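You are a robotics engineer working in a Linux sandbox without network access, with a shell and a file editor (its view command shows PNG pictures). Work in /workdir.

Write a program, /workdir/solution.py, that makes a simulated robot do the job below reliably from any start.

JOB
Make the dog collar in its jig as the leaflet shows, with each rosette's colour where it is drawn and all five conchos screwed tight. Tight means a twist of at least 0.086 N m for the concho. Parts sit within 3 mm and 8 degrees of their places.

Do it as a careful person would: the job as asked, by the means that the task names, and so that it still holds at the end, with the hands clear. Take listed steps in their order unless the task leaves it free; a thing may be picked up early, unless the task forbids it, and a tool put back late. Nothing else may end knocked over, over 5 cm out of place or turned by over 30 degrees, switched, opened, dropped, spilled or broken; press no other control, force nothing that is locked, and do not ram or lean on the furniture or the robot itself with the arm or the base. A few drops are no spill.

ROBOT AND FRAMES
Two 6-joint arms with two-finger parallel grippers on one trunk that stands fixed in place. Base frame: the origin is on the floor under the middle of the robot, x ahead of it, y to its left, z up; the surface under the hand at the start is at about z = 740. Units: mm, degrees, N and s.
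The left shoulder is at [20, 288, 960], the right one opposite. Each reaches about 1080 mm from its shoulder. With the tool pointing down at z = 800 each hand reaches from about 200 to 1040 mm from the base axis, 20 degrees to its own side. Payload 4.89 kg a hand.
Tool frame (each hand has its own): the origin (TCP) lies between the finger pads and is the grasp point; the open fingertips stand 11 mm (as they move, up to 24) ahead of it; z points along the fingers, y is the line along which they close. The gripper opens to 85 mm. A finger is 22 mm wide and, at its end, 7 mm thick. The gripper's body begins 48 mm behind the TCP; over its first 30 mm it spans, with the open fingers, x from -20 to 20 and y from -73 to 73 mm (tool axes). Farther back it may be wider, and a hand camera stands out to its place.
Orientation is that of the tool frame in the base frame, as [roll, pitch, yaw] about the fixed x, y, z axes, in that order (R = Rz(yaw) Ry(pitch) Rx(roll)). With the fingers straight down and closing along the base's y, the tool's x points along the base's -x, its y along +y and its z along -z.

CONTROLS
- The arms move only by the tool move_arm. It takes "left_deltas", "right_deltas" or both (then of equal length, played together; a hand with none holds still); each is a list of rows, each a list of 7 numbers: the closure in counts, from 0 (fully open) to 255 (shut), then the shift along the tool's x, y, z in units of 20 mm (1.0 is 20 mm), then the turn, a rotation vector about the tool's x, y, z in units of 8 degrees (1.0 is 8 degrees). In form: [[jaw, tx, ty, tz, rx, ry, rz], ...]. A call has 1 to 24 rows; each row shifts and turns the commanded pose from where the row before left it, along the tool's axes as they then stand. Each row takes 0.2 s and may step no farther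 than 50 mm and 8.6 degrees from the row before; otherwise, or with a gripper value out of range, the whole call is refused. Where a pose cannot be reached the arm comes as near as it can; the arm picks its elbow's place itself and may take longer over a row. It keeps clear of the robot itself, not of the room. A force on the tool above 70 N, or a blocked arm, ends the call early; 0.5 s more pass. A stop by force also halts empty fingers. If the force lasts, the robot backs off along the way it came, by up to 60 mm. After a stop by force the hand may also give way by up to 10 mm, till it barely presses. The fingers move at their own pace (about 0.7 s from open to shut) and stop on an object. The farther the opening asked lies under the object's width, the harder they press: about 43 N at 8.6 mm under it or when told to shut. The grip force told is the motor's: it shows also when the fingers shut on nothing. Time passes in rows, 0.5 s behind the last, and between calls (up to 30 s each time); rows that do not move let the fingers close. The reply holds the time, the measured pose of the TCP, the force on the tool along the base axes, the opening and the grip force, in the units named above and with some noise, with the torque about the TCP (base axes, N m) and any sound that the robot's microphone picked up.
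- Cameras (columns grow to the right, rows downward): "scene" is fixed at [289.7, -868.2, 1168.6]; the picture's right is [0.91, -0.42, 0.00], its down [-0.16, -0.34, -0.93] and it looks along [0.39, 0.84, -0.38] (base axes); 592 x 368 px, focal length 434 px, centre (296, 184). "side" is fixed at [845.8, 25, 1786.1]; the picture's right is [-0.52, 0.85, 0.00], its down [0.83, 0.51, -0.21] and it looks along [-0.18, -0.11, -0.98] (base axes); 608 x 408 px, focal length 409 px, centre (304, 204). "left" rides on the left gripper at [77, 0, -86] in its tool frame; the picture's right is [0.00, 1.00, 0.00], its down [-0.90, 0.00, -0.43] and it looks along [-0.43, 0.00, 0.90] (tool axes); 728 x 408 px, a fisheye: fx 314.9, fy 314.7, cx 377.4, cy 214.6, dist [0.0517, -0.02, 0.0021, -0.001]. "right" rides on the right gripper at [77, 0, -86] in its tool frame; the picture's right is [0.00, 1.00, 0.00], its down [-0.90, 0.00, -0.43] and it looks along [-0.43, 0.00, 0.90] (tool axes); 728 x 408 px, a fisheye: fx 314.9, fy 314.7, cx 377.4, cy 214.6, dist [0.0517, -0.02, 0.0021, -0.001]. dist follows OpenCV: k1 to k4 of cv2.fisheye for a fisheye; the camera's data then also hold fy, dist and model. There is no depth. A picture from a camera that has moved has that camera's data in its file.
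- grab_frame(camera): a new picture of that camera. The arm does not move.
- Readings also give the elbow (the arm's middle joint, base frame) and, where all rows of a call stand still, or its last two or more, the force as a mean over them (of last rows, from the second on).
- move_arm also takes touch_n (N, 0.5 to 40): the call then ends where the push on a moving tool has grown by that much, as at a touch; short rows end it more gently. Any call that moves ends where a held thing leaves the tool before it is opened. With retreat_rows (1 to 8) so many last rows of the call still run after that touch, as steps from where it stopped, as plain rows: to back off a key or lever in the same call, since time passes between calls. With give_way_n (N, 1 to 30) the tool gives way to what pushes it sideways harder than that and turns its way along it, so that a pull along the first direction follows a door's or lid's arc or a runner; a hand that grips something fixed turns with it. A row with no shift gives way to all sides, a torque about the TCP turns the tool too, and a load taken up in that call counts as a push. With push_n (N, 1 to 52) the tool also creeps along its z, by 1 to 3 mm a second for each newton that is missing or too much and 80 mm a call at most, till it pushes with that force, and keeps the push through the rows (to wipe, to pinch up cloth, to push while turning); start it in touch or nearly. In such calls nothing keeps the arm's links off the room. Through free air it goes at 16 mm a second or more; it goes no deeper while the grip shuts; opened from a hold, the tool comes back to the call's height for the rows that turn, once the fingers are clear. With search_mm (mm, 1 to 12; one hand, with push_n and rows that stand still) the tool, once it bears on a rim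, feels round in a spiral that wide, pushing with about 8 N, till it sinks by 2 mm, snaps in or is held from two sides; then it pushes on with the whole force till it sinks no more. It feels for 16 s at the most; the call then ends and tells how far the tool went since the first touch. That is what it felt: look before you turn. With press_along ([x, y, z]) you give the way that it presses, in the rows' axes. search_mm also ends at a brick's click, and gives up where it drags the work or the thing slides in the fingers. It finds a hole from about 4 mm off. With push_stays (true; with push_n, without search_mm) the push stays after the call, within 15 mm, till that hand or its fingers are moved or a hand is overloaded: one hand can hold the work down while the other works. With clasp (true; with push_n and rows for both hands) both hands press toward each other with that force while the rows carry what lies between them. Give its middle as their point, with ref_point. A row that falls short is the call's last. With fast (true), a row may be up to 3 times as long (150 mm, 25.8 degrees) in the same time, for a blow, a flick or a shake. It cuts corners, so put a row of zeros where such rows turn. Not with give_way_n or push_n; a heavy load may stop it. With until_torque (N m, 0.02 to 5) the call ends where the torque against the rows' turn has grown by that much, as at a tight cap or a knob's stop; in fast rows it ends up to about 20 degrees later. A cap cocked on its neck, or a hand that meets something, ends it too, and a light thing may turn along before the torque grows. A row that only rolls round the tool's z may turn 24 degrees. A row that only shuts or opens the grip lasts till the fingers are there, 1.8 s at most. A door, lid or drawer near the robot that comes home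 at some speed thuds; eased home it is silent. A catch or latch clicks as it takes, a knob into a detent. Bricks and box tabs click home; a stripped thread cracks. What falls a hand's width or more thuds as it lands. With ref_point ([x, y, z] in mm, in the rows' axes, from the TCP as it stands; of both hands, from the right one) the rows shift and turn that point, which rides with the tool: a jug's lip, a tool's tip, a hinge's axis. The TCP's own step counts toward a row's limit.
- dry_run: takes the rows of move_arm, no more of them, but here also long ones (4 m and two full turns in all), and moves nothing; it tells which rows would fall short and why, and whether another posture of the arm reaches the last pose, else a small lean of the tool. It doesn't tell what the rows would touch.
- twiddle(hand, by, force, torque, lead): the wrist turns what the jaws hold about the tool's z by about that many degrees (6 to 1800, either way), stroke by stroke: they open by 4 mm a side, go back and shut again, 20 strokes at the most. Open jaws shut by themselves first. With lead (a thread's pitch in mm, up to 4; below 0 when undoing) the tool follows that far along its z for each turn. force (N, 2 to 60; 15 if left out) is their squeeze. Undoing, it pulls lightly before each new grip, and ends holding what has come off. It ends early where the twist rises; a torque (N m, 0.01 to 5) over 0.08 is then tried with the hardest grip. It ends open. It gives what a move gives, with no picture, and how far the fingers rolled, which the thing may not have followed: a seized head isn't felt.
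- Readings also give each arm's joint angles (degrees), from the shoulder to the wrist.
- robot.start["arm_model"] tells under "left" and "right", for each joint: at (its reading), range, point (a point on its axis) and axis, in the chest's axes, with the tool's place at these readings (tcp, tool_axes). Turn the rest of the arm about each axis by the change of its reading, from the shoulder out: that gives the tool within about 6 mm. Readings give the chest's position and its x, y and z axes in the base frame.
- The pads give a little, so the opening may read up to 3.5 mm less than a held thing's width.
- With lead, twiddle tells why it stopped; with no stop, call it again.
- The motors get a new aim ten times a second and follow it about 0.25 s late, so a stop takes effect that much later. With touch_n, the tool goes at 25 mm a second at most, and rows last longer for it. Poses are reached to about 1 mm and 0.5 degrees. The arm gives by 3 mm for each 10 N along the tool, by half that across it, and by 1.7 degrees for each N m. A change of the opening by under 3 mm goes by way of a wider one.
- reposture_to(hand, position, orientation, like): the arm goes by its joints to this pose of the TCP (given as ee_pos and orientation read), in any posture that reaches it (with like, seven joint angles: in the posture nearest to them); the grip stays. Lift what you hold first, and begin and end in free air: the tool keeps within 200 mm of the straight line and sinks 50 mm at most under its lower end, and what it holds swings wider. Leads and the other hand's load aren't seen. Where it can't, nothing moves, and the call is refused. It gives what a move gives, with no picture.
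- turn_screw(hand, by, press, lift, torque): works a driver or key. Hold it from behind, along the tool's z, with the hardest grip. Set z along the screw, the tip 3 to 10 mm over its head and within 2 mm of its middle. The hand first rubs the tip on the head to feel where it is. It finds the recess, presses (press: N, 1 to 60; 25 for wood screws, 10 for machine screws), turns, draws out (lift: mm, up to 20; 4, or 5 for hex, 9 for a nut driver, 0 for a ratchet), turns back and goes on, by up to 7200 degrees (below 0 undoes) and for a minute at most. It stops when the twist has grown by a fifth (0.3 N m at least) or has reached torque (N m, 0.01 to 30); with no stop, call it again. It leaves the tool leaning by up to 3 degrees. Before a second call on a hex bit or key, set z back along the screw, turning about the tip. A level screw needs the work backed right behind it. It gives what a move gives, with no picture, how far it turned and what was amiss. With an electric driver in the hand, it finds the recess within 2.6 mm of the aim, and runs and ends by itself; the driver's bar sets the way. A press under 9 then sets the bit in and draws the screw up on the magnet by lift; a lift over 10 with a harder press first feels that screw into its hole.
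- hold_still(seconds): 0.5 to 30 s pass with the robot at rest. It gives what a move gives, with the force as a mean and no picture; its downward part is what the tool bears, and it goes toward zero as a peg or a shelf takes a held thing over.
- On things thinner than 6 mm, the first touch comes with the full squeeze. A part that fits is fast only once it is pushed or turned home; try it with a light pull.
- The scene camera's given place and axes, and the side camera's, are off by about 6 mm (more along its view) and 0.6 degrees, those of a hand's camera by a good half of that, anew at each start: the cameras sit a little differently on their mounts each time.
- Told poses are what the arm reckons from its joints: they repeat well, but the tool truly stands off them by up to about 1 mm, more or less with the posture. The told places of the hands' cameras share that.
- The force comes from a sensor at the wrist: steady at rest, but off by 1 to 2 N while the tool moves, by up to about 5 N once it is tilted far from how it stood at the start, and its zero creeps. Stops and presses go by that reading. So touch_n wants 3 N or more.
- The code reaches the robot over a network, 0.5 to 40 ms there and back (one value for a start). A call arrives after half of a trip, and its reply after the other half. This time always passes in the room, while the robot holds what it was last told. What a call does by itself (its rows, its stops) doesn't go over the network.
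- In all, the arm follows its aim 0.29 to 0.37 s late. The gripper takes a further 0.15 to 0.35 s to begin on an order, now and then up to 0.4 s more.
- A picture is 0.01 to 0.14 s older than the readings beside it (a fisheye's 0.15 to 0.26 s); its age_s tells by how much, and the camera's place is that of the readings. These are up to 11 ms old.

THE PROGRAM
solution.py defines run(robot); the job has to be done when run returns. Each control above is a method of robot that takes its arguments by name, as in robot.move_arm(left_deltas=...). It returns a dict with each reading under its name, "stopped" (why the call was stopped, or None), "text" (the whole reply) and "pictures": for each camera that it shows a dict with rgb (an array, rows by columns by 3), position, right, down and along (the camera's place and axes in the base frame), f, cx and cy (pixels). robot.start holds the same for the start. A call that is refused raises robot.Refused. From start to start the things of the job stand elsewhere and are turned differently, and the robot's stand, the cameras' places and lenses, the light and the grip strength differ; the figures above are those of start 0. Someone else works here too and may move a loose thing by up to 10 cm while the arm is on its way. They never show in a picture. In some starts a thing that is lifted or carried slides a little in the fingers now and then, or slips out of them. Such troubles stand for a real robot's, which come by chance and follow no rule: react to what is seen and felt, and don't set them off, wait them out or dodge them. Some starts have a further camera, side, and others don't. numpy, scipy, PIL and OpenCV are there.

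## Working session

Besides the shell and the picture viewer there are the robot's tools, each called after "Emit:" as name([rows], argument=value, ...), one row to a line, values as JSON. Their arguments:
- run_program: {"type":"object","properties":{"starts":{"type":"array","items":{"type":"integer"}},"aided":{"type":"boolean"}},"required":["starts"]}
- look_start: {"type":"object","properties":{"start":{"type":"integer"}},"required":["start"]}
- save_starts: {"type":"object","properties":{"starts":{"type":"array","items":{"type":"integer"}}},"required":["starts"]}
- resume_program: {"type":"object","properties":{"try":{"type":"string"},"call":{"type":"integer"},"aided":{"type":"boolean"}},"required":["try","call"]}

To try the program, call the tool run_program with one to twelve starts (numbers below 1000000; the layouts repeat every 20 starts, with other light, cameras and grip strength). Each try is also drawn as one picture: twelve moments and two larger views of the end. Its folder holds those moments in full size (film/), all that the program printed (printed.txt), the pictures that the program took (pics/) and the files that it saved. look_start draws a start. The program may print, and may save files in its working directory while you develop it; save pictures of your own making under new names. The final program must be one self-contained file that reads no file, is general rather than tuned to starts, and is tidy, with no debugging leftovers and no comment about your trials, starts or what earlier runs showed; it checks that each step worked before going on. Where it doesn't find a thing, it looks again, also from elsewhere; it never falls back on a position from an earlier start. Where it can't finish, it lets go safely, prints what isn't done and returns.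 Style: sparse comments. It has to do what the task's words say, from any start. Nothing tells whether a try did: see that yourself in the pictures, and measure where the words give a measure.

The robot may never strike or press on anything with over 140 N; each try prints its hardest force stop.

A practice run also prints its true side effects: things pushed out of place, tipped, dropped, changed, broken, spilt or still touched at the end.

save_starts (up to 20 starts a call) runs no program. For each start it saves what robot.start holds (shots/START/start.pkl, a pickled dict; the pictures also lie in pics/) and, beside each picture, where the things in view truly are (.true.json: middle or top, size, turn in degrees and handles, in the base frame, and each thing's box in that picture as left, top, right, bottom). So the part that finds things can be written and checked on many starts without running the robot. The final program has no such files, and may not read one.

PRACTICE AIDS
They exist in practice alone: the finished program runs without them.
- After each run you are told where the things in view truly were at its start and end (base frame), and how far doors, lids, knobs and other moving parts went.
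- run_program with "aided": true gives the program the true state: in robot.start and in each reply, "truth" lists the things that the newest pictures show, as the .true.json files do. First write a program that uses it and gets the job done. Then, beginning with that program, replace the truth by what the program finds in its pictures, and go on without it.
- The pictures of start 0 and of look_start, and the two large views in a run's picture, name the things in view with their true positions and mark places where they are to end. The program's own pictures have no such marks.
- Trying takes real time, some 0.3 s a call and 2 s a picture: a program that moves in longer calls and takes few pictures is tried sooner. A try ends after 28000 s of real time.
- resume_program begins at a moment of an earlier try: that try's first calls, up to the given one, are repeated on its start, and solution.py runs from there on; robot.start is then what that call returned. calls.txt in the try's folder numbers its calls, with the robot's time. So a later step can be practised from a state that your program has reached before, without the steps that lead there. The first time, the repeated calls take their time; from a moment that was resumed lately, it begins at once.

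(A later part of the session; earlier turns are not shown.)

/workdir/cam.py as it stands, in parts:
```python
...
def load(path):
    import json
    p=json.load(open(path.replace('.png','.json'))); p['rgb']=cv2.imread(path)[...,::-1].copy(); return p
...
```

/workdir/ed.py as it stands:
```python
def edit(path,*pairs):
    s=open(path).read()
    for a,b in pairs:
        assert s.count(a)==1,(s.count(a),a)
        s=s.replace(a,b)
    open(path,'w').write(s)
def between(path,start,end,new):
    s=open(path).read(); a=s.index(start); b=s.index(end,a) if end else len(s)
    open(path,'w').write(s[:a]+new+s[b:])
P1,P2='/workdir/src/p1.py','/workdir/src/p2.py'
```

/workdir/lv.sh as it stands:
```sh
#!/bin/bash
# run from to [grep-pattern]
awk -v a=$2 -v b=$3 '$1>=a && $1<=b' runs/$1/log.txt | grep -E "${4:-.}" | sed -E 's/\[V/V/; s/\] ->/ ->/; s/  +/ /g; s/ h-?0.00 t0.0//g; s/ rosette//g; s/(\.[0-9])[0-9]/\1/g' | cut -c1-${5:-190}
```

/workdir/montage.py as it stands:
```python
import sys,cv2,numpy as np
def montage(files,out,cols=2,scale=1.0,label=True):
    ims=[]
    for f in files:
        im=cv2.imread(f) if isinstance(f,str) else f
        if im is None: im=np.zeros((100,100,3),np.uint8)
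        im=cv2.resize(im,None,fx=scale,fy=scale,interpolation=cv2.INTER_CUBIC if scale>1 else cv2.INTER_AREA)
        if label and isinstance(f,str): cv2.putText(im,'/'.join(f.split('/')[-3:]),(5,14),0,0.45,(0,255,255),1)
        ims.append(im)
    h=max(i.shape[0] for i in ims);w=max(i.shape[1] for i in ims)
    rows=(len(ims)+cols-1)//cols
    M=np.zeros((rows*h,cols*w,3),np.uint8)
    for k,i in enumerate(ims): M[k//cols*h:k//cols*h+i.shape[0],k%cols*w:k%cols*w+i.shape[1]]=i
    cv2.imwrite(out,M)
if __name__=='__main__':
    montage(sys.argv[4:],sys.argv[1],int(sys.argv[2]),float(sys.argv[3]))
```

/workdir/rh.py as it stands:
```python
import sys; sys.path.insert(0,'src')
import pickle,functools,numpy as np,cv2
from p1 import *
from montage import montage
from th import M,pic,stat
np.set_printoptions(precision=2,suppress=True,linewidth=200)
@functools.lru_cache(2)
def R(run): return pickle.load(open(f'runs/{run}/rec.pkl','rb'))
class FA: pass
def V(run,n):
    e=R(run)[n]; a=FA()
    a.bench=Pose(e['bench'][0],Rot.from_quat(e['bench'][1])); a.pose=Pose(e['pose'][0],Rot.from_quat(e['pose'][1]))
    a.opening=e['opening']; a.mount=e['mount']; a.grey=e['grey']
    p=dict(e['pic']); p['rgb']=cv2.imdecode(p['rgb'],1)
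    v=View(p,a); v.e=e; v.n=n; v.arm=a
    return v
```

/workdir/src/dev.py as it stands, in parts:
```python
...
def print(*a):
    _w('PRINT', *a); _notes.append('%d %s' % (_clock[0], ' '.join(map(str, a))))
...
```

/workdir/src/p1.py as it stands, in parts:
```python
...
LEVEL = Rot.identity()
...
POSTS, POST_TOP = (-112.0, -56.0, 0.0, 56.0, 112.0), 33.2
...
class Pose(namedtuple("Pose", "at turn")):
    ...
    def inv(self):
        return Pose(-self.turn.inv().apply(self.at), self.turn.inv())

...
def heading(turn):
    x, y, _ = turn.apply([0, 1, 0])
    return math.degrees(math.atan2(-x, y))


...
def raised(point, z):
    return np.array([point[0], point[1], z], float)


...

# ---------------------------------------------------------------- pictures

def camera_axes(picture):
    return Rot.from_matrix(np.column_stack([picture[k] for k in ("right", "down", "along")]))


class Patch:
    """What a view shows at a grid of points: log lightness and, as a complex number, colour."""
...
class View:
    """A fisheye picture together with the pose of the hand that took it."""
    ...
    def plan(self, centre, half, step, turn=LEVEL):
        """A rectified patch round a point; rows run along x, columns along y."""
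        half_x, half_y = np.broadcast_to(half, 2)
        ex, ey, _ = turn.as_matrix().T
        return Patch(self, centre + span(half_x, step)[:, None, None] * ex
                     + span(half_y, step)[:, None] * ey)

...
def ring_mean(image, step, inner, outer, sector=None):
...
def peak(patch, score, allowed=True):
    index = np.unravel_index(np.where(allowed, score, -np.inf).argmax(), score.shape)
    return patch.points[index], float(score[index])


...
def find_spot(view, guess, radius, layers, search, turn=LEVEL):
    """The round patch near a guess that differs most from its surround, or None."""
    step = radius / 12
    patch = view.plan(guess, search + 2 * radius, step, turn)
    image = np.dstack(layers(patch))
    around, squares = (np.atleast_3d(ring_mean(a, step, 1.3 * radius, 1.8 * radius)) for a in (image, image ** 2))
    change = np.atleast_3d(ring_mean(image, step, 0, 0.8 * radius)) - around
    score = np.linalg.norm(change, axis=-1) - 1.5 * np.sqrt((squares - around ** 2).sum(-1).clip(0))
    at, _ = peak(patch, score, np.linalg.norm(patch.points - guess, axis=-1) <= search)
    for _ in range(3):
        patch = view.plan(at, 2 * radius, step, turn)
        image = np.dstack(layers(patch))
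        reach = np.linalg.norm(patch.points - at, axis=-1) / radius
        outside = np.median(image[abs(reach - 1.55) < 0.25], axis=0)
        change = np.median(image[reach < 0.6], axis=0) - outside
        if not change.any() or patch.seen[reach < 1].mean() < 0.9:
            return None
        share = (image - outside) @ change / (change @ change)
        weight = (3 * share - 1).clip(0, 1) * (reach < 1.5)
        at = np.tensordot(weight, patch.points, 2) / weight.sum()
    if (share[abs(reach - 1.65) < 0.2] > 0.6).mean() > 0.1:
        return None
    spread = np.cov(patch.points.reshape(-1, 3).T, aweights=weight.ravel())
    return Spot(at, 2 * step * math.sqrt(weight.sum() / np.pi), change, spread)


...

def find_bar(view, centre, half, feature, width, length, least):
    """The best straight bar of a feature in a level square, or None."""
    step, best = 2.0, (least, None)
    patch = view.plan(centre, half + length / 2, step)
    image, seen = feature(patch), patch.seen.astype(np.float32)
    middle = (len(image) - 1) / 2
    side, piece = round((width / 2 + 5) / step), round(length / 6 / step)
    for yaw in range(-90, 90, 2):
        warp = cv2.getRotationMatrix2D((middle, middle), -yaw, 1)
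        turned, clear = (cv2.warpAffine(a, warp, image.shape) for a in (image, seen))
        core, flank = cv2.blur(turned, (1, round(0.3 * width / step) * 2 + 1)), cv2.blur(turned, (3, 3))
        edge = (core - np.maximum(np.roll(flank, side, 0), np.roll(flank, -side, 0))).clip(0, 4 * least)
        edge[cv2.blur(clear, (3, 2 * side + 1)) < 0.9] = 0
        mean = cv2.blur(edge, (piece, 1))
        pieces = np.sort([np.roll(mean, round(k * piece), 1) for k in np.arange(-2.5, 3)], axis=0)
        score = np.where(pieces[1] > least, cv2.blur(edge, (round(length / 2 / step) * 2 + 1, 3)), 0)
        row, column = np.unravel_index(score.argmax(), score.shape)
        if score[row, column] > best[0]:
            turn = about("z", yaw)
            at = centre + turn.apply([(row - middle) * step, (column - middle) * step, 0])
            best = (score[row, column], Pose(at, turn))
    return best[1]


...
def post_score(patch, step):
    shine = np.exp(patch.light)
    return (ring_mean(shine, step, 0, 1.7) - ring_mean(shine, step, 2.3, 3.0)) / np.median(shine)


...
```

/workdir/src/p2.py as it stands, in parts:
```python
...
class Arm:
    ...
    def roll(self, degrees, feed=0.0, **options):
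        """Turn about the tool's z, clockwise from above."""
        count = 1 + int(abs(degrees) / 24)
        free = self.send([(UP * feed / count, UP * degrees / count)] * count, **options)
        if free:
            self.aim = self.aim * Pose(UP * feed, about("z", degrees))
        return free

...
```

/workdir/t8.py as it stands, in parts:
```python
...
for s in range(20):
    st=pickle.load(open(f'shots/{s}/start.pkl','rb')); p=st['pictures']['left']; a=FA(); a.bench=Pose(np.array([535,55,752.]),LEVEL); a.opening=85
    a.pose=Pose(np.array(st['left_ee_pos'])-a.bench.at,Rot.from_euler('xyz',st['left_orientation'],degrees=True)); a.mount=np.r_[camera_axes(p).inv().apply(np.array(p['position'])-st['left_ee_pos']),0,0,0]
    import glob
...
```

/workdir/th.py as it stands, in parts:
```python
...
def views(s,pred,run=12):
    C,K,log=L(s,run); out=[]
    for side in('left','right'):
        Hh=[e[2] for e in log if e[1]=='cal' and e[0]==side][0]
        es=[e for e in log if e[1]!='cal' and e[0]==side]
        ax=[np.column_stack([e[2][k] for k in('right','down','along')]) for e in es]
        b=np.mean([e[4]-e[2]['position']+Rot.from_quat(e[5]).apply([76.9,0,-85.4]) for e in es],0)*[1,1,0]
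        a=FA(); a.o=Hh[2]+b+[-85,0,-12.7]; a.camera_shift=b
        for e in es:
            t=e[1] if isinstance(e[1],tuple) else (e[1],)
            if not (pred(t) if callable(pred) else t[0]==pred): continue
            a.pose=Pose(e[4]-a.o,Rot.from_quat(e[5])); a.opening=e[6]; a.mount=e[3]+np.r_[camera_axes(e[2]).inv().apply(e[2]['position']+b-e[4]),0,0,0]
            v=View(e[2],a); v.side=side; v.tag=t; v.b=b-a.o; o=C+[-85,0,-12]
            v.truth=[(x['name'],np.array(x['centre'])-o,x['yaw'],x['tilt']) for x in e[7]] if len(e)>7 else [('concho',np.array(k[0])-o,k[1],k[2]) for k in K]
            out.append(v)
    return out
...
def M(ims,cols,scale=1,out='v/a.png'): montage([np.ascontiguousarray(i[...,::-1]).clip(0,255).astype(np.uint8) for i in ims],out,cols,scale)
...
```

View /workdir/v/a.png

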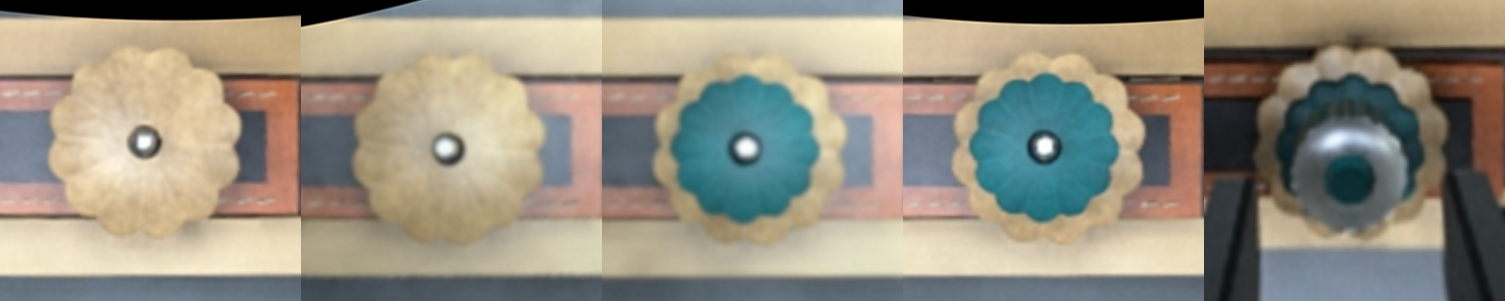

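```bash
cd /workdir && for r in 013_start29 013_start22; do echo $r; grep -E "roll|tighten|place_concho" runs/$r/log.txt | awk '{ if ($2=="roll") printf "%s%s:%s ", ($3=="True"?"":"!"), $4, $5; else if ($2=="tighten") printf " T%s\n", $NF; else printf "%s %s | ", $3, $(NF-1)}'; done; ./lv.sh 013_start22 700 1600 "leads|fit_concho|pick_up|right_concho|PRINT|lower|> add" 150
```

```text
013_start29
[right -112.8 | -115:-0.01 -115:-0.02 -115:-0.01 -115:-0.02 !-54:-0.12 38:-0.1 33:0.09 28:0.12 23:0.17  TTrue
[left 110.3 | -115:0.03 -115:0.04 -115:0.03 -115:0.02 !-41:-0.06 37:0.1 31:0.13 27:0.13 22:0.14 17:0.2 12:0.18  TTrue
[left 54.7 | -115:0.03 -115:0.02 -115:0.03 -115:0.03 !-33:-0.02 36:0.1 31:0.11 26:0.14 21:0.16 16:0.21  TTrue
[left -1.4 | -115:0.05 -115:0.06 -115:0.03 -115:0.05 !-50:0.0 36:0.09 31:0.11 26:0.15 21:0.14 16:0.19 11:0.26  TTrue
[left -57.1 | -115:0.04 -115:0.04 -115:0.05 -115:0.04 !-43:-0.03 39:0.14 34:0.18 29:0.18 24:0.24  TTrue
013_start22
[right -111.9 | -115:0.03 -115:-0.01 -115:-0.01 -115:0.0 !-46:-0.07 35:0.06 31:0.06 25:0.08 21:0.1 15:0.13 10:0.13 6:0.19 1:0.2  TTrue
[right -55. | -115:0.0 -115:0.0 -115:0.04 -115:0.02 !-45:-0.11 36:0.12 31:0.17 26:0.2  TTrue
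[left 112.1 | -115:0.05 -115:0.03 -115:0.03 -115:0.03 !-40:-0.06 36:0.15 31:0.16 26:0.22  TTrue
[left 55.9 | -115:0.05 -115:0.03 -115:0.04 -115:0.02 !-54:-0.08 35:0.07 30:0.13 25:0.13 21:0.17 15:0.2 11:0.24  TTrue
[left -0.5 | -115:0.03 -115:0.05 -115:0.04 -115:0.02 !-32:-0.01 35:0.06 30:0.09 25:0.11 20:0.14 16:0.14 11:0.24 6:0.29  TTrue
 708.6 lower True 30.6 P([39.7, 330.1, 31.1] h14.8 t0.1) 39.5
 710.9 pick_up [left small P([39.2, 329.8, 9.0] h-0.1 t0.0) 14.8 0 -> P([0.5, -0.0, 22.2] h15.0 t0.1)
 720.0 lower True 50.2 P([0.8, 56.3, 50.4] h16.0 t0.2) 28.7
 725.3 > add_rosette [. small teal 112.0 0]
 743.1 lower True 30.6 P([-29.6, -260.3, 30.5] h-15.2 t0.1) 40.9
 745.4 pick_up [right small P([-30.0, -260.0, 9.0] h0.1 t0.0) -14.8 0 -> P([0.4, 0.0, 21.5] h-15.3 t0.1)
 757.2 lower True 50.1 P([0.0, 112.0, 49.7] h-17.1 t0.2) 28.7
 762.5 > add_concho [. 0]
 797.9 leads [L([216.0, -248.0] 1.9 concho) L([193.0, 265.0] 1.8 concho) L([238.0, -119.0] 1.8 concho) L([215.0, 1.0] 1.8 concho) L([2.0, -74.0] 1.4 c
 810.5 fit_concho [V119 V120 V121] [-1.2 73.7 24.6] -> None
 822.7 fit_concho [V122 V123 V124] [ 0.2 38.3 24.6] -> None
 834.8 fit_concho [V125 V126 V127] [-15.8 62.7 24.6] -> None
 846.9 fit_concho [V128 V129 V130] [ 6.3 120.8 24.6] -> None
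 859.0 fit_concho [V131 V132 V133] [15.9 48.5 24.6] -> None
 878.2 fit_concho [V134 V135 V136] [ 1.9 -73.6 24.6] -> None
 890.3 fit_concho [V137 V138 V139] [ -1.5 -38.1 24.6] -> None
 902.5 fit_concho [V140 V141 V142] [-15.5 -64. 24.6] -> None
 914.6 fit_concho [V143 V144 V145] [ 6. -121.3 24.6] -> None
 926.7 fit_concho [V146 V147 V148] [ -26.5 -168.1 24.6] -> None
 942.5 fit_concho [V149 V150 V151] [ 215.6 -248.5 -3.4] -> P([215.3, -247.9, -6.3])
 948.1 lower True 13.6 P([215.3, -247.8, 13.5] h-0.1 t0.3) 31.8
 950.3 pick_up [right concho P([215.3, -247.9, -12.0]) 0 0 -> P([0.1, -0.0, 25.5] h-0.1 t0.3)
 961.4 lower False 52.7 P([0.5, -111.9, 55.7] h0.2 t0.1) 22.0
1026.8 > add_concho [. 0]
1042.3 fit_concho [V154 V155 V156] [ 238.4 -119.4 -3.4] -> P([238.1, -119.5, -6.5])
1047.7 lower True 13.6 P([238.4, -119.8, 14.2] h0.0 t0.1) 31.5
1050.2 pick_up [right concho P([238.1, -119.5, -12.0]) 0 0 -> P([0.3, 0.0, 26.3] h0.0 t0.1)
1062.9 lower False 53.5 P([0.7, -54.6, 56.7] h0.1 t0.0) 20.3
1120.3 > add_concho [. 0]
1139.8 fit_concho [V159 V160 V161] [193.1 265.2 -3.4] -> P([192.7, 264.5, -6.1])
1145.2 lower True 13.6 P([196.6, 263.7, 13.9] h0.1 t0.1) 31.5
1147.4 pick_up [left concho P([192.7, 264.5, -12.0]) 0 -4 -> P([3.9, 0.0, 25.9] h0.0 t0.1)
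1166.9 lower False 53.1 P([4.1, 111.7, 56.1] h0.2 t0.0) 21.3
1226.0 > add_concho [. 0]
1241.4 fit_concho [V164 V165 V166] [214.9 0.6 -3.4] -> P([213.9, 0.2, -6.5])
1247.0 lower True 13.6 P([214.8, 1.0, 13.9] h0.4 t0.0) 31.8
1249.2 pick_up [left concho P([213.9, 0.2, -12.0]) 0 0 -> P([0.9, -0.0, 26.0] h-0.0 t0.0)
1257.8 lower False 53.2 P([1.5, 56.0, 56.2] h-0.0 t0.0) 21.7
1320.9 > add_concho [. 0]
1333.2 fit_concho [V169 V170 V171] [-96.8 143.1 -3.4] -> P([-97.0, 142.7, -7.2] h-180.0 t0.0)
1338.6 lower True 14.3 P([-96.7, 142.4, 14.6] h0.0 t0.2) 32.5
1341.0 pick_up [left concho P([-97.0, 142.7, -12.0]) 0 0 -> P([0.3, 0.0, 26.6] h0.0 t0.2)
1347.7 lower False 20.6 P([95.3, 189.4, 26.7] h-89.8 t0.1) 20.3
1355.6 lower False 23.2 P([95.5, 204.5, 25.5] h-90.0 t34.9) 30.4
1365.8 lower False 16.8 P([94.1, 169.2, 26.5] h-90.0 t55.0) 20.3
1368.0 right_concho [left V169 P([-97.0, 142.7, -7.2] h-180.0 t0.0) [ 95. 190. 0.] -> None
1382.9 fit_concho [V172 V173 V174] [ 95. 190. 8.6] -> P([94.0, 191.8, 11.7] h90.0 t90.0)
1390.7 lower True 30.9 P([93.6, 190.1, 30.5] h-89.9 t0.2) 32.5
1393.2 pick_up [left concho P([94.0, 190.1, 4.7]) -90.0 0 -> P([0.0, 0.0, 25.7] h-89.9 t0.2)
1401.2 lower False 14.0 P([94.8, 175.4, 24.2] h-89.8 t50.0) 20.3
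1403.7 right_concho [left V172 P([94.0, 191.8, 11.7] h90.0 t90.0) [ 95. 190. 0.] -> None
1418.5 fit_concho [V175 V176 V177] [ 95. 190. 8.6] -> P([95.0, 186.0, 5.7])
1423.9 lower True 25.6 P([95.0, 186.3, 25.4] h0.1 t0.0) 31.5
1426.1 pick_up [left concho P([95.0, 186.0, 0.0]) 0 0 -> P([0.0, -0.0, 25.4] h0.1 t0.0)
1441.2 lower False 52.6 P([0.5, -0.0, 55.6] h0.0 t0.1) 20.3
1509.9 PRINT The collar is made.
```

```bash
cd /workdir && ./lv.sh 013_start29 0 220 "find_bar|find_post_row|measure_posts|mount|lower" 170 | head -40; cat > t1.py <<'E'
from rh import *
for r in ('013_start29','013_start22'):
    print([(i,e['by'][-3:-1]) for i,e in enumerate(R(r)) if 'find_jig' in e['by']])
E
python3 t1.py
```

```text
 9.2 find_bar V0 [ 0. 60. 16.] 150 . 36 400 0.2 -> P([240.5, 7.4, 16.0] h-10.0 t0.0)
 14.0 find_bar V1 [240.5 7.4 16. ] 60 . 36 400 0.2 -> P([318.5, -4.5, 16.0])
 16.8 find_post_row V2 -> [ 2. 43.5 33.2]
 21.6 lower False 20.0 P([-0.1, 27.9, 73.2] h-0.2 t0.3) 0.0
 25.8 lower False 20.0 P([0.2, 28.0, 70.8] h-0.2 t0.3) 0.0
 31.4 find_bar V3 [110. 0. 13.] 100 . 28.0 290.0 0.0 -> P([38.0, -20.0, 13.0])
 34.1 find_bar V4 [110. 0. 13.] 100 . 28.0 290.0 0.0 -> P([40.0, -20.0, 13.0])
 37.3 find_bar V5 [-10. 0. 13.] 100 . 28.0 290.0 0.0 -> P([40.0, -16.0, 13.0])
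 40.0 find_bar V6 [ 70. 120. 13.] 100 . 28.0 290.0 0.0 -> P([238.0, -10.0, 13.0])
 42.8 find_bar V7 [ 70. -120. 13.] 100 . 28.0 290.0 0.0 -> P([238.0, 52.0, 13.0])
 45.6 find_bar V8 [180. 0. 13.] 100 . 28.0 290.0 0.0 -> P([240.0, -8.0, 13.0])
 49.2 find_bar V9 [-90. 0. 13.] 100 . 28.0 290.0 0.0 -> P([140.0, -24.0, 13.0])
 55.4 find_bar V10 [ 0. 60. 16.] 150 . 36 400 0.2 -> P([324.0, 40.0, 16.0])
 60.2 find_bar V11 [324. 40. 16.] 60 . 36 400 0.2 -> P([372.0, 18.0, 16.0])
 63.0 find_post_row V12 -> [ -0.5 -41. 33.2]
 69.5 lower False 20.0 P([-19.4, 61.8, 104.6] h0.2 t0.1) 0.0
 73.9 lower False 20.0 P([-20.3, 61.8, 100.8] h0.2 t0.1) 0.0
 79.8 find_bar V13 [110. 0. 13.] 100 . 28.0 290.0 0.0 -> P([-24.0, 26.0, 13.0])
 82.6 find_bar V14 [110. 0. 13.] 100 . 28.0 290.0 0.0 -> P([-24.0, 26.0, 13.0])
 85.3 find_bar V15 [-10. 0. 13.] 100 . 28.0 290.0 0.0 -> P([-24.0, 28.0, 13.0])
 88.1 find_bar V16 [ 70. 120. 13.] 100 . 28.0 290.0 0.0 -> P([-24.0, 30.0, 13.0])
 91.0 find_bar V17 [ 70. -120. 13.] 100 . 28.0 290.0 0.0 -> P([-23.9, 48.8, 13.0] h2.0 t0.0)
 93.8 find_bar V18 [180. 0. 13.] 100 . 28.0 290.0 0.0 -> P([-24.0, 36.0, 13.0])
 96.6 find_bar V19 [-90. 0. 13.] 100 . 28.0 290.0 0.0 -> P([154.0, 10.0, 13.0])
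 103.0 find_bar V20 [ 0. 60. 16.] 150 . 36 400 0.2 -> P([-104.0, 80.0, 16.0])
 106.9 find_bar V21 [-104. 80. 16.] 60 . 36 400 0.2 -> P([-106.0, 104.0, 16.0])
 110.1 find_post_row V22 -> [ 1. 2. 33.2]
 117.1 lower False 20.0 P([0.3, 27.1, 39.4] h0.1 t0.2) 0.0
 120.4 lower False 20.0 P([0.5, 27.2, 39.2] h0.1 t0.2) 0.0
 126.5 find_bar V23 [110. 0. 13.] 100 . 28.0 290.0 0.0 -> P([84.0, 0.0, 13.0])
 152.5 mount [-0.6, -29.6, -108.8, -0.2, -0.0, 0.5] P([430.0, 106.0, 751.2])
 159.9 measure_posts [left 0 -> P([4.8, -0.8, 0.0] h-0.0 t0.0)
 173.5 lower False 20.0 P([-0.5, -28.2, 40.4] h0.0 t0.0) 0.0
 176.8 lower False 20.0 P([-0.7, -28.4, 40.5] h0.0 t0.0) 0.0
 183.1 find_bar V32 [110. 0. 13.] 100 . 28.0 290.0 0.0 -> P([86.0, 0.0, 13.0])
 209.1 mount [1.5, -32.1, -113.8, 0.0, 0.0, -0.1] P([434.8, 105.2, 751.7] h-0.0 t0.0)
 216.5 measure_posts [right 0 -> P([0.1, -0.4, 0.0] h0.0 t0.0)
[(0, ['measure', 'find_jig']), (1, ['measure', 'find_jig']), (2, ['measure', 'find_jig']), (10, ['measure', 'find_jig']), (11, ['measure', 'find_jig']), (12, ['measure', 'find_jig']), (20, ['measure', 'find_jig']), (21, ['measure', 'find_jig']), (22, ['measure', 'find_jig'])]
[(0, ['measure', 'find_jig']), (1, ['measure', 'find_jig']), (2, ['measure', 'find_jig']), (14, ['measure', 'find_jig']), (15, ['measure', 'find_jig']), (16, ['measure', 'find_jig']), (24, ['measure', 'find_jig']), (25, ['measure', 'find_jig']), (26, ['measure', 'find_jig']), (38, ['measure', 'find_jig']), (39, ['measure', 'find_jig']), (40, ['measure', 'find_jig'])]
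```

```bash
cd /workdir && cat > t1.py <<'E'
from rh import *
r='013_start29'
M([V(r,n).rgb for n in (0,1,20,22)]+[V('013_start22',n).rgb for n in (0,1)],2)
E
python3 t1.py
```

```text
(no output)
```

View /workdir/v/a.png

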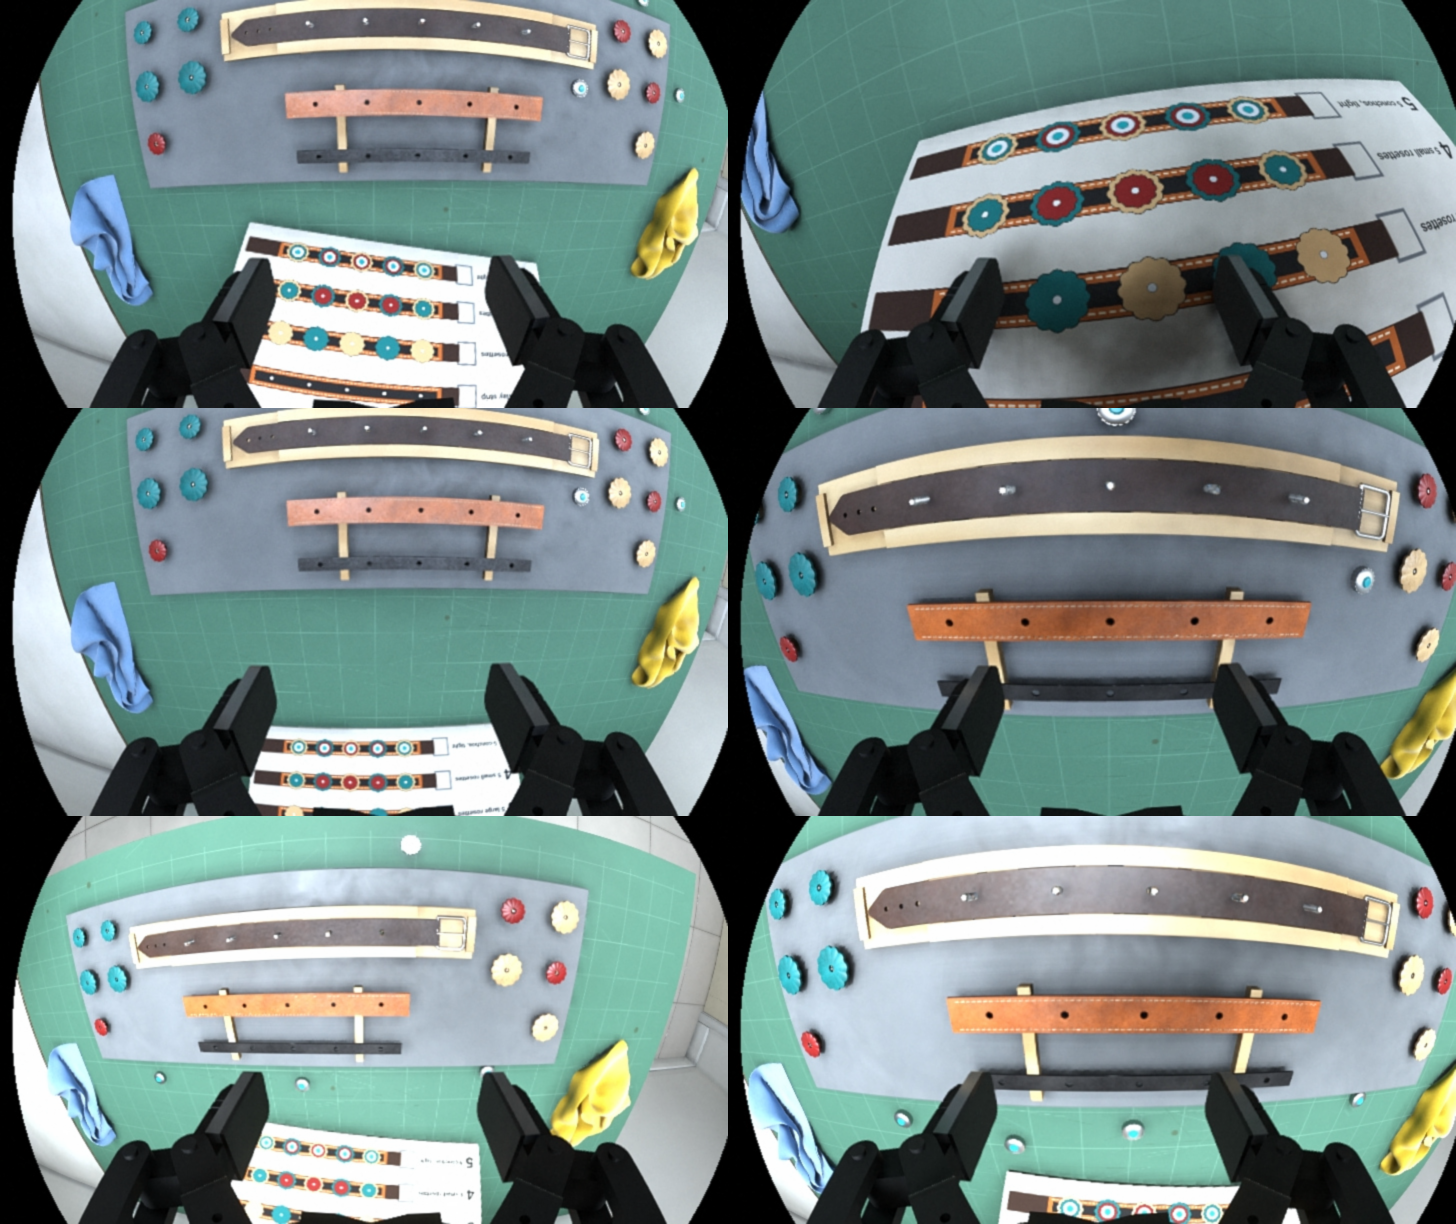

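```bash
cd /workdir && python3 - <<'E'
from ed import *
edit(P1,('''        score = np.where(pieces[1] > least, cv2.blur(edge, (round(length / 2 / step) * 2 + 1, 3)), 0)
''','''        score = cv2.blur(edge, (round(length / 2 / step) * 2 + 1, 3)) * (pieces[1] > least) * near
'''),('''    side, piece = round(''','''    near = np.linalg.norm(patch.points - centre, axis=-1) <= half
    side, piece = round('''),('"""The best straight bar of a feature in a level square, or None."""','"""The best straight bar of a feature whose middle is near a point, or None."""'),
('def find_bar(view, centre, half,','def find_bar(view, centre, search,'),('view.plan(centre, half + length / 2, step)','view.plan(centre, search + length / 2, step)'),('axis=-1) <= half','axis=-1) <= search'))
E
cat > t1.py <<'E'
from rh import *
import inspect,p1,json,glob
src=inspect.getsource(find_bar).replace('return best[1]','return best'); exec(src)
def sh(b): return (round(float(b[0]),2), None if b[1] is None else (b[1].at[:2].round().tolist(), round(heading(b[1].turn))))
for r,ns in (('013_start29',(0,20)),('013_start22',(0,))):
  for n in ns:
    v=V(r,n)
    print(r,n,[sh(find_bar(v,np.array(c),s,Patch.blackness,36,400,l)) for c,s in (([0,60,16.],160),([300,40,16.],100)) for l in (0.25,0.4)])
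for s in range(20):
    st=pickle.load(open(f'shots/{s}/start.pkl','rb'))
    a=FA(); a.bench=Pose(np.array([535,0,752.]),LEVEL); a.grey=0j; a.opening=85
    a.pose=a.bench.inv()*Pose(np.array(st['left_ee_pos']),Rot.from_euler('xyz',st['left_orientation'],degrees=True))
    p=st['pictures']['left']; a.mount=np.r_[camera_axes(p).inv().apply(np.subtract(p['position'],st['left_ee_pos'])),0,0,0]
    v=View(p,a)
    b=find_bar(v,np.array([0,60,16.]),160,Patch.blackness,36,400,0.4)
    c=b[1].at if b[1] is not None else np.array([0,60,16.])
    print(s,v.eye.round(),sh(b),sh(find_bar(v,c+[330,0,0],120,Patch.blackness,36,400,0.25)))
E
python3 t1.py
```

```text
013_start29 0 [(0.54, ([-104.0, 82.0], 0)), (0.54, ([-104.0, 82.0], 0)), (0.28, ([244.0, 32.0], -10)), (0.4, None)]
013_start29 20 [(0.5, ([-104.0, 80.0], 0)), (0.5, ([-104.0, 80.0], 0)), (0.35, ([328.0, 36.0], 0)), (0.4, None)]
013_start22 0 [(0.47, ([-6.0, -74.0], 0)), (0.47, ([-6.0, -74.0], 0)), (0.25, None), (0.4, None)]
0 [-66. 133. 436.] (0.49, ([100.0, -64.0], 0)) (0.25, None)
1 [-111.  318.  385.] (0.71, ([50.0, 108.0], 0)) (0.25, None)
2 [ 70. 272. 377.] (0.43, ([-10.0, -46.0], 0)) (0.25, None)
3 [-50. 290. 418.] (0.77, ([46.0, 90.0], 0)) (0.25, None)
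4 [-98. 223. 336.] (0.62, ([-4.0, 48.0], 0)) (0.25, None)
5 [ 23. 219. 409.] (0.45, ([-4.0, -68.0], 0)) (0.25, None)
6 [-70. 150. 369.] (0.4, None) (0.25, None)
7 [-139.  456.  403.] (0.61, ([-100.0, 134.0], 0)) (0.25, None)
8 [-39. 374. 388.] (0.52, ([2.0, 160.0], 0)) (0.25, None)
9 [-19. 451. 418.] (0.65, ([-98.0, 100.0], 0)) (0.41, ([246.0, -18.0], -10))
10 [-76. 165. 333.] (0.47, ([-54.0, 44.0], 0)) (0.25, None)
11 [-50. 252. 422.] (0.65, ([2.0, 34.0], 0)) (0.25, None)
12 [ 54. 343. 424.] (0.4, None) (0.27, ([296.0, 84.0], -12))
13 [-67. 312. 399.] (0.46, ([-92.0, 108.0], 0)) (0.25, None)
14 [ 30.  96. 340.] (0.54, ([44.0, -50.0], 0)) (0.25, None)
15 [ -2. 458. 339.] (0.4, None) (0.25, None)
16 [ -8. 260. 390.] (0.72, ([50.0, 2.0], 0)) (0.25, None)
17 [-96. 218. 411.] (0.68, ([-96.0, 50.0], 0)) (0.25, None)
18 [ 71. 324. 337.] (0.4, None) (0.25, None)
19 [-92. 207. 439.] (0.73, ([-4.0, 104.0], 0)) (0.25, None)
```

```bash
cd /workdir && cat > t1.py <<'E'
from rh import *
import inspect,p1,json,glob
src=inspect.getsource(find_bar).replace('return best[1]','return best'); exec(src)
def sh(b): return (round(float(b[0]),2), None if b[1] is None else (b[1].at[:2].round().tolist(), round(heading(b[1].turn))))
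def channel(patch):
    return -cv2.morphologyEx(patch.light, cv2.MORPH_TOPHAT, np.ones((11, 11), np.uint8))
L=0.15
for r,ns in (('013_start29',(0,20,21)),('013_start22',(0,1))):
  for n in ns:
    v=V(r,n)
    print(r,n,[sh(find_bar(v,np.array(c),s,channel,36,400,l)) for c,s,l in (([0,60,16.],160,L),([300,40,16.],100,0.08))])
for s in range(20):
    st=pickle.load(open(f'shots/{s}/start.pkl','rb'))
    a=FA(); a.bench=Pose(np.array([535,0,752.]),LEVEL); a.grey=0j; a.opening=85
    a.pose=a.bench.inv()*Pose(np.array(st['left_ee_pos']),Rot.from_euler('xyz',st['left_orientation'],degrees=True))
    p=st['pictures']['left']; a.mount=np.r_[camera_axes(p).inv().apply(np.subtract(p['position'],st['left_ee_pos'])),0,0,0]
    v=View(p,a)
    b=find_bar(v,np.array([0,60,16.]),160,channel,36,400,L)
    c=b[1].at if b[1] is not None else np.array([0,60,16.])
    print(s,v.eye.round(),sh(b),sh(find_bar(v,c+[330,0,0],120,channel,36,400,0.08)))
E
python3 t1.py
```

```text
013_start29 0 [(0.43, ([-104.0, 102.0], 0)), (0.08, None)]
013_start29 20 [(0.42, ([-104.0, 80.0], 0)), (0.08, None)]
013_start29 21 [(0.4, ([-106.0, 104.0], 0)), (0.08, None)]
013_start22 0 [(0.21, ([-6.0, -44.0], 0)), (0.08, None)]
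013_start22 1 [(0.22, ([-4.0, -52.0], 0)), (0.08, None)]
0 [-66. 133. 436.] (0.17, ([98.0, -56.0], 0)) (0.08, None)
1 [-111.  318.  385.] (0.31, ([48.0, 106.0], 0)) (0.08, None)
2 [ 70. 272. 377.] (0.23, ([-8.0, -94.0], 0)) (0.08, None)
3 [-50. 290. 418.] (0.37, ([46.0, 96.0], 0)) (0.08, None)
4 [-98. 223. 336.] (0.21, ([-6.0, 76.0], 0)) (0.08, None)
5 [ 23. 219. 409.] (0.19, ([-2.0, -48.0], 0)) (0.08, None)
6 [-70. 150. 369.] (0.18, ([-46.0, -64.0], 0)) (0.08, None)
7 [-139.  456.  403.] (0.32, ([-100.0, 150.0], 0)) (0.08, None)
8 [-39. 374. 388.] (0.22, ([2.0, 160.0], 0)) (0.08, None)
9 [-19. 451. 418.] (0.39, ([-96.0, 104.0], 0)) (0.08, None)
10 [-76. 165. 333.] (0.2, ([-54.0, 114.0], 0)) (0.08, None)
11 [-50. 252. 422.] (0.34, ([0.0, 54.0], 0)) (0.08, None)
12 [ 54. 343. 424.] (0.15, None) (0.08, None)
13 [-67. 312. 399.] (0.25, ([-92.0, 106.0], 0)) (0.08, None)
14 [ 30.  96. 340.] (0.24, ([46.0, -40.0], 0)) (0.08, None)
15 [ -2. 458. 339.] (0.19, ([-48.0, 160.0], 0)) (0.08, None)
16 [ -8. 260. 390.] (0.35, ([50.0, 2.0], 0)) (0.08, None)
17 [-96. 218. 411.] (0.39, ([-96.0, 50.0], 0)) (0.08, None)
18 [ 71. 324. 337.] (0.15, None) (0.08, None)
19 [-92. 207. 439.] (0.4, ([-4.0, 102.0], 0)) (0.08, None)
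```

```bash
cd /workdir && cat > t1.py <<'E'
from rh import *
def row(view,c):
    patch = view.plan(raised(c,POST_TOP), (14, 190), 0.5)
    shine=np.exp(patch.light)
    s=(ring_mean(shine,0.5,0,2)-ring_mean(shine,0.5,5,7))/np.median(shine[20:37])
    s2=post_score(patch,0.5)
    out=[]
    for sc in (s,s2):
        d = cv2.dilate(sc, np.ones((5, 17), np.uint8))
        st=np.sort([np.roll(d, round(y / 0.5), 1) for y in POSTS],axis=0)
        comb=st[0]+st[1]+0.1*sc
        at,b=peak(patch, comb, abs(patch.points[..., 1]-c[1]) < 70)
        i=np.unravel_index(np.where(abs(patch.points[..., 1]-c[1]) < 70,comb,-9).argmax(),comb.shape)
        out.append((at[:2].round(),st[:,i[0],i[1]]))
    return out
for r,ns in (('013_start29',((2,0,0),(12,0,0),(21,-104,80),(22,0,0),(22,0,40),(22,0,-40))),('013_start22',((1,-6,-74),(2,0,0),(16,0,0),(26,0,0),(40,0,0)))):
  for n,x,y in ns:
    v=V(r,n); print(r,n,v.eye.round(),*row(v,(x,y)))
E
python3 t1.py
```

```text
013_start29 2 [-65.  11. 212.] (array([10., 18.]), array([0.43, 0.65, 0.87, 0.96, 1.27], dtype=float32)) (array([ 9., 19.]), array([0.31, 0.4 , 0.4 , 0.6 , 0.92], dtype=float32))
013_start29 12 [-100.   26.  233.] (array([-10.,  -6.]), array([0.52, 0.54, 0.64, 0.72, 1.63], dtype=float32)) (array([  0., -26.]), array([0.27, 0.37, 0.41, 0.42, 0.46], dtype=float32))
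013_start29 21 [-105.   80.  216.] (array([-106.,  106.]), array([1.26, 1.3 , 1.3 , 1.35, 1.57], dtype=float32)) (array([-106.,  106.]), array([1.21, 1.23, 1.26, 1.41, 1.54], dtype=float32))
013_start29 22 [ -1.   0. 196.] (array([0., 2.]), array([0.74, 1.22, 1.27, 1.33, 1.42], dtype=float32)) (array([0., 2.]), array([0.5 , 1.24, 1.25, 1.4 , 1.54], dtype=float32))
013_start29 22 [ -1.   0. 196.] (array([0., 2.]), array([0.73, 1.19, 1.24, 1.3 , 1.39], dtype=float32)) (array([0., 2.]), array([0.49, 1.21, 1.22, 1.37, 1.5 ], dtype=float32))
013_start29 22 [ -1.   0. 196.] (array([0., 2.]), array([0.74, 1.22, 1.27, 1.33, 1.42], dtype=float32)) (array([0., 2.]), array([0.5 , 1.23, 1.25, 1.4 , 1.54], dtype=float32))
013_start22 1 [ -4. -76. 216.] (array([ -4., -48.]), array([0.38, 0.56, 0.57, 0.84, 0.87], dtype=float32)) (array([ -4., -48.]), array([0.51, 0.64, 0.68, 0.81, 0.82], dtype=float32))
013_start22 2 [ -1.  -1. 195.] (array([ 14., -60.]), array([0.01, 0.22, 0.23, 0.24, 0.25], dtype=float32)) (array([ 14., -62.]), array([0.01, 0.2 , 0.24, 0.26, 0.29], dtype=float32))
013_start22 16 [  4.   2. 197.] (array([-13., -12.]), array([0.06, 0.19, 0.2 , 0.25, 0.42], dtype=float32)) (array([-14., -70.]), array([0.01, 0.21, 0.23, 0.27, 0.3 ], dtype=float32))
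013_start22 26 [  4.   0. 197.] (array([-13., -12.]), array([0.14, 0.18, 0.2 , 0.22, 0.44], dtype=float32)) (array([-14., -70.]), array([0.1 , 0.21, 0.23, 0.26, 0.29], dtype=float32))
013_start22 40 [  5.   1. 197.] (array([0., 3.]), array([0.44, 0.5 , 0.64, 0.81, 0.89], dtype=float32)) (array([0., 3.]), array([0.59, 0.63, 0.69, 0.81, 0.88], dtype=float32))
```

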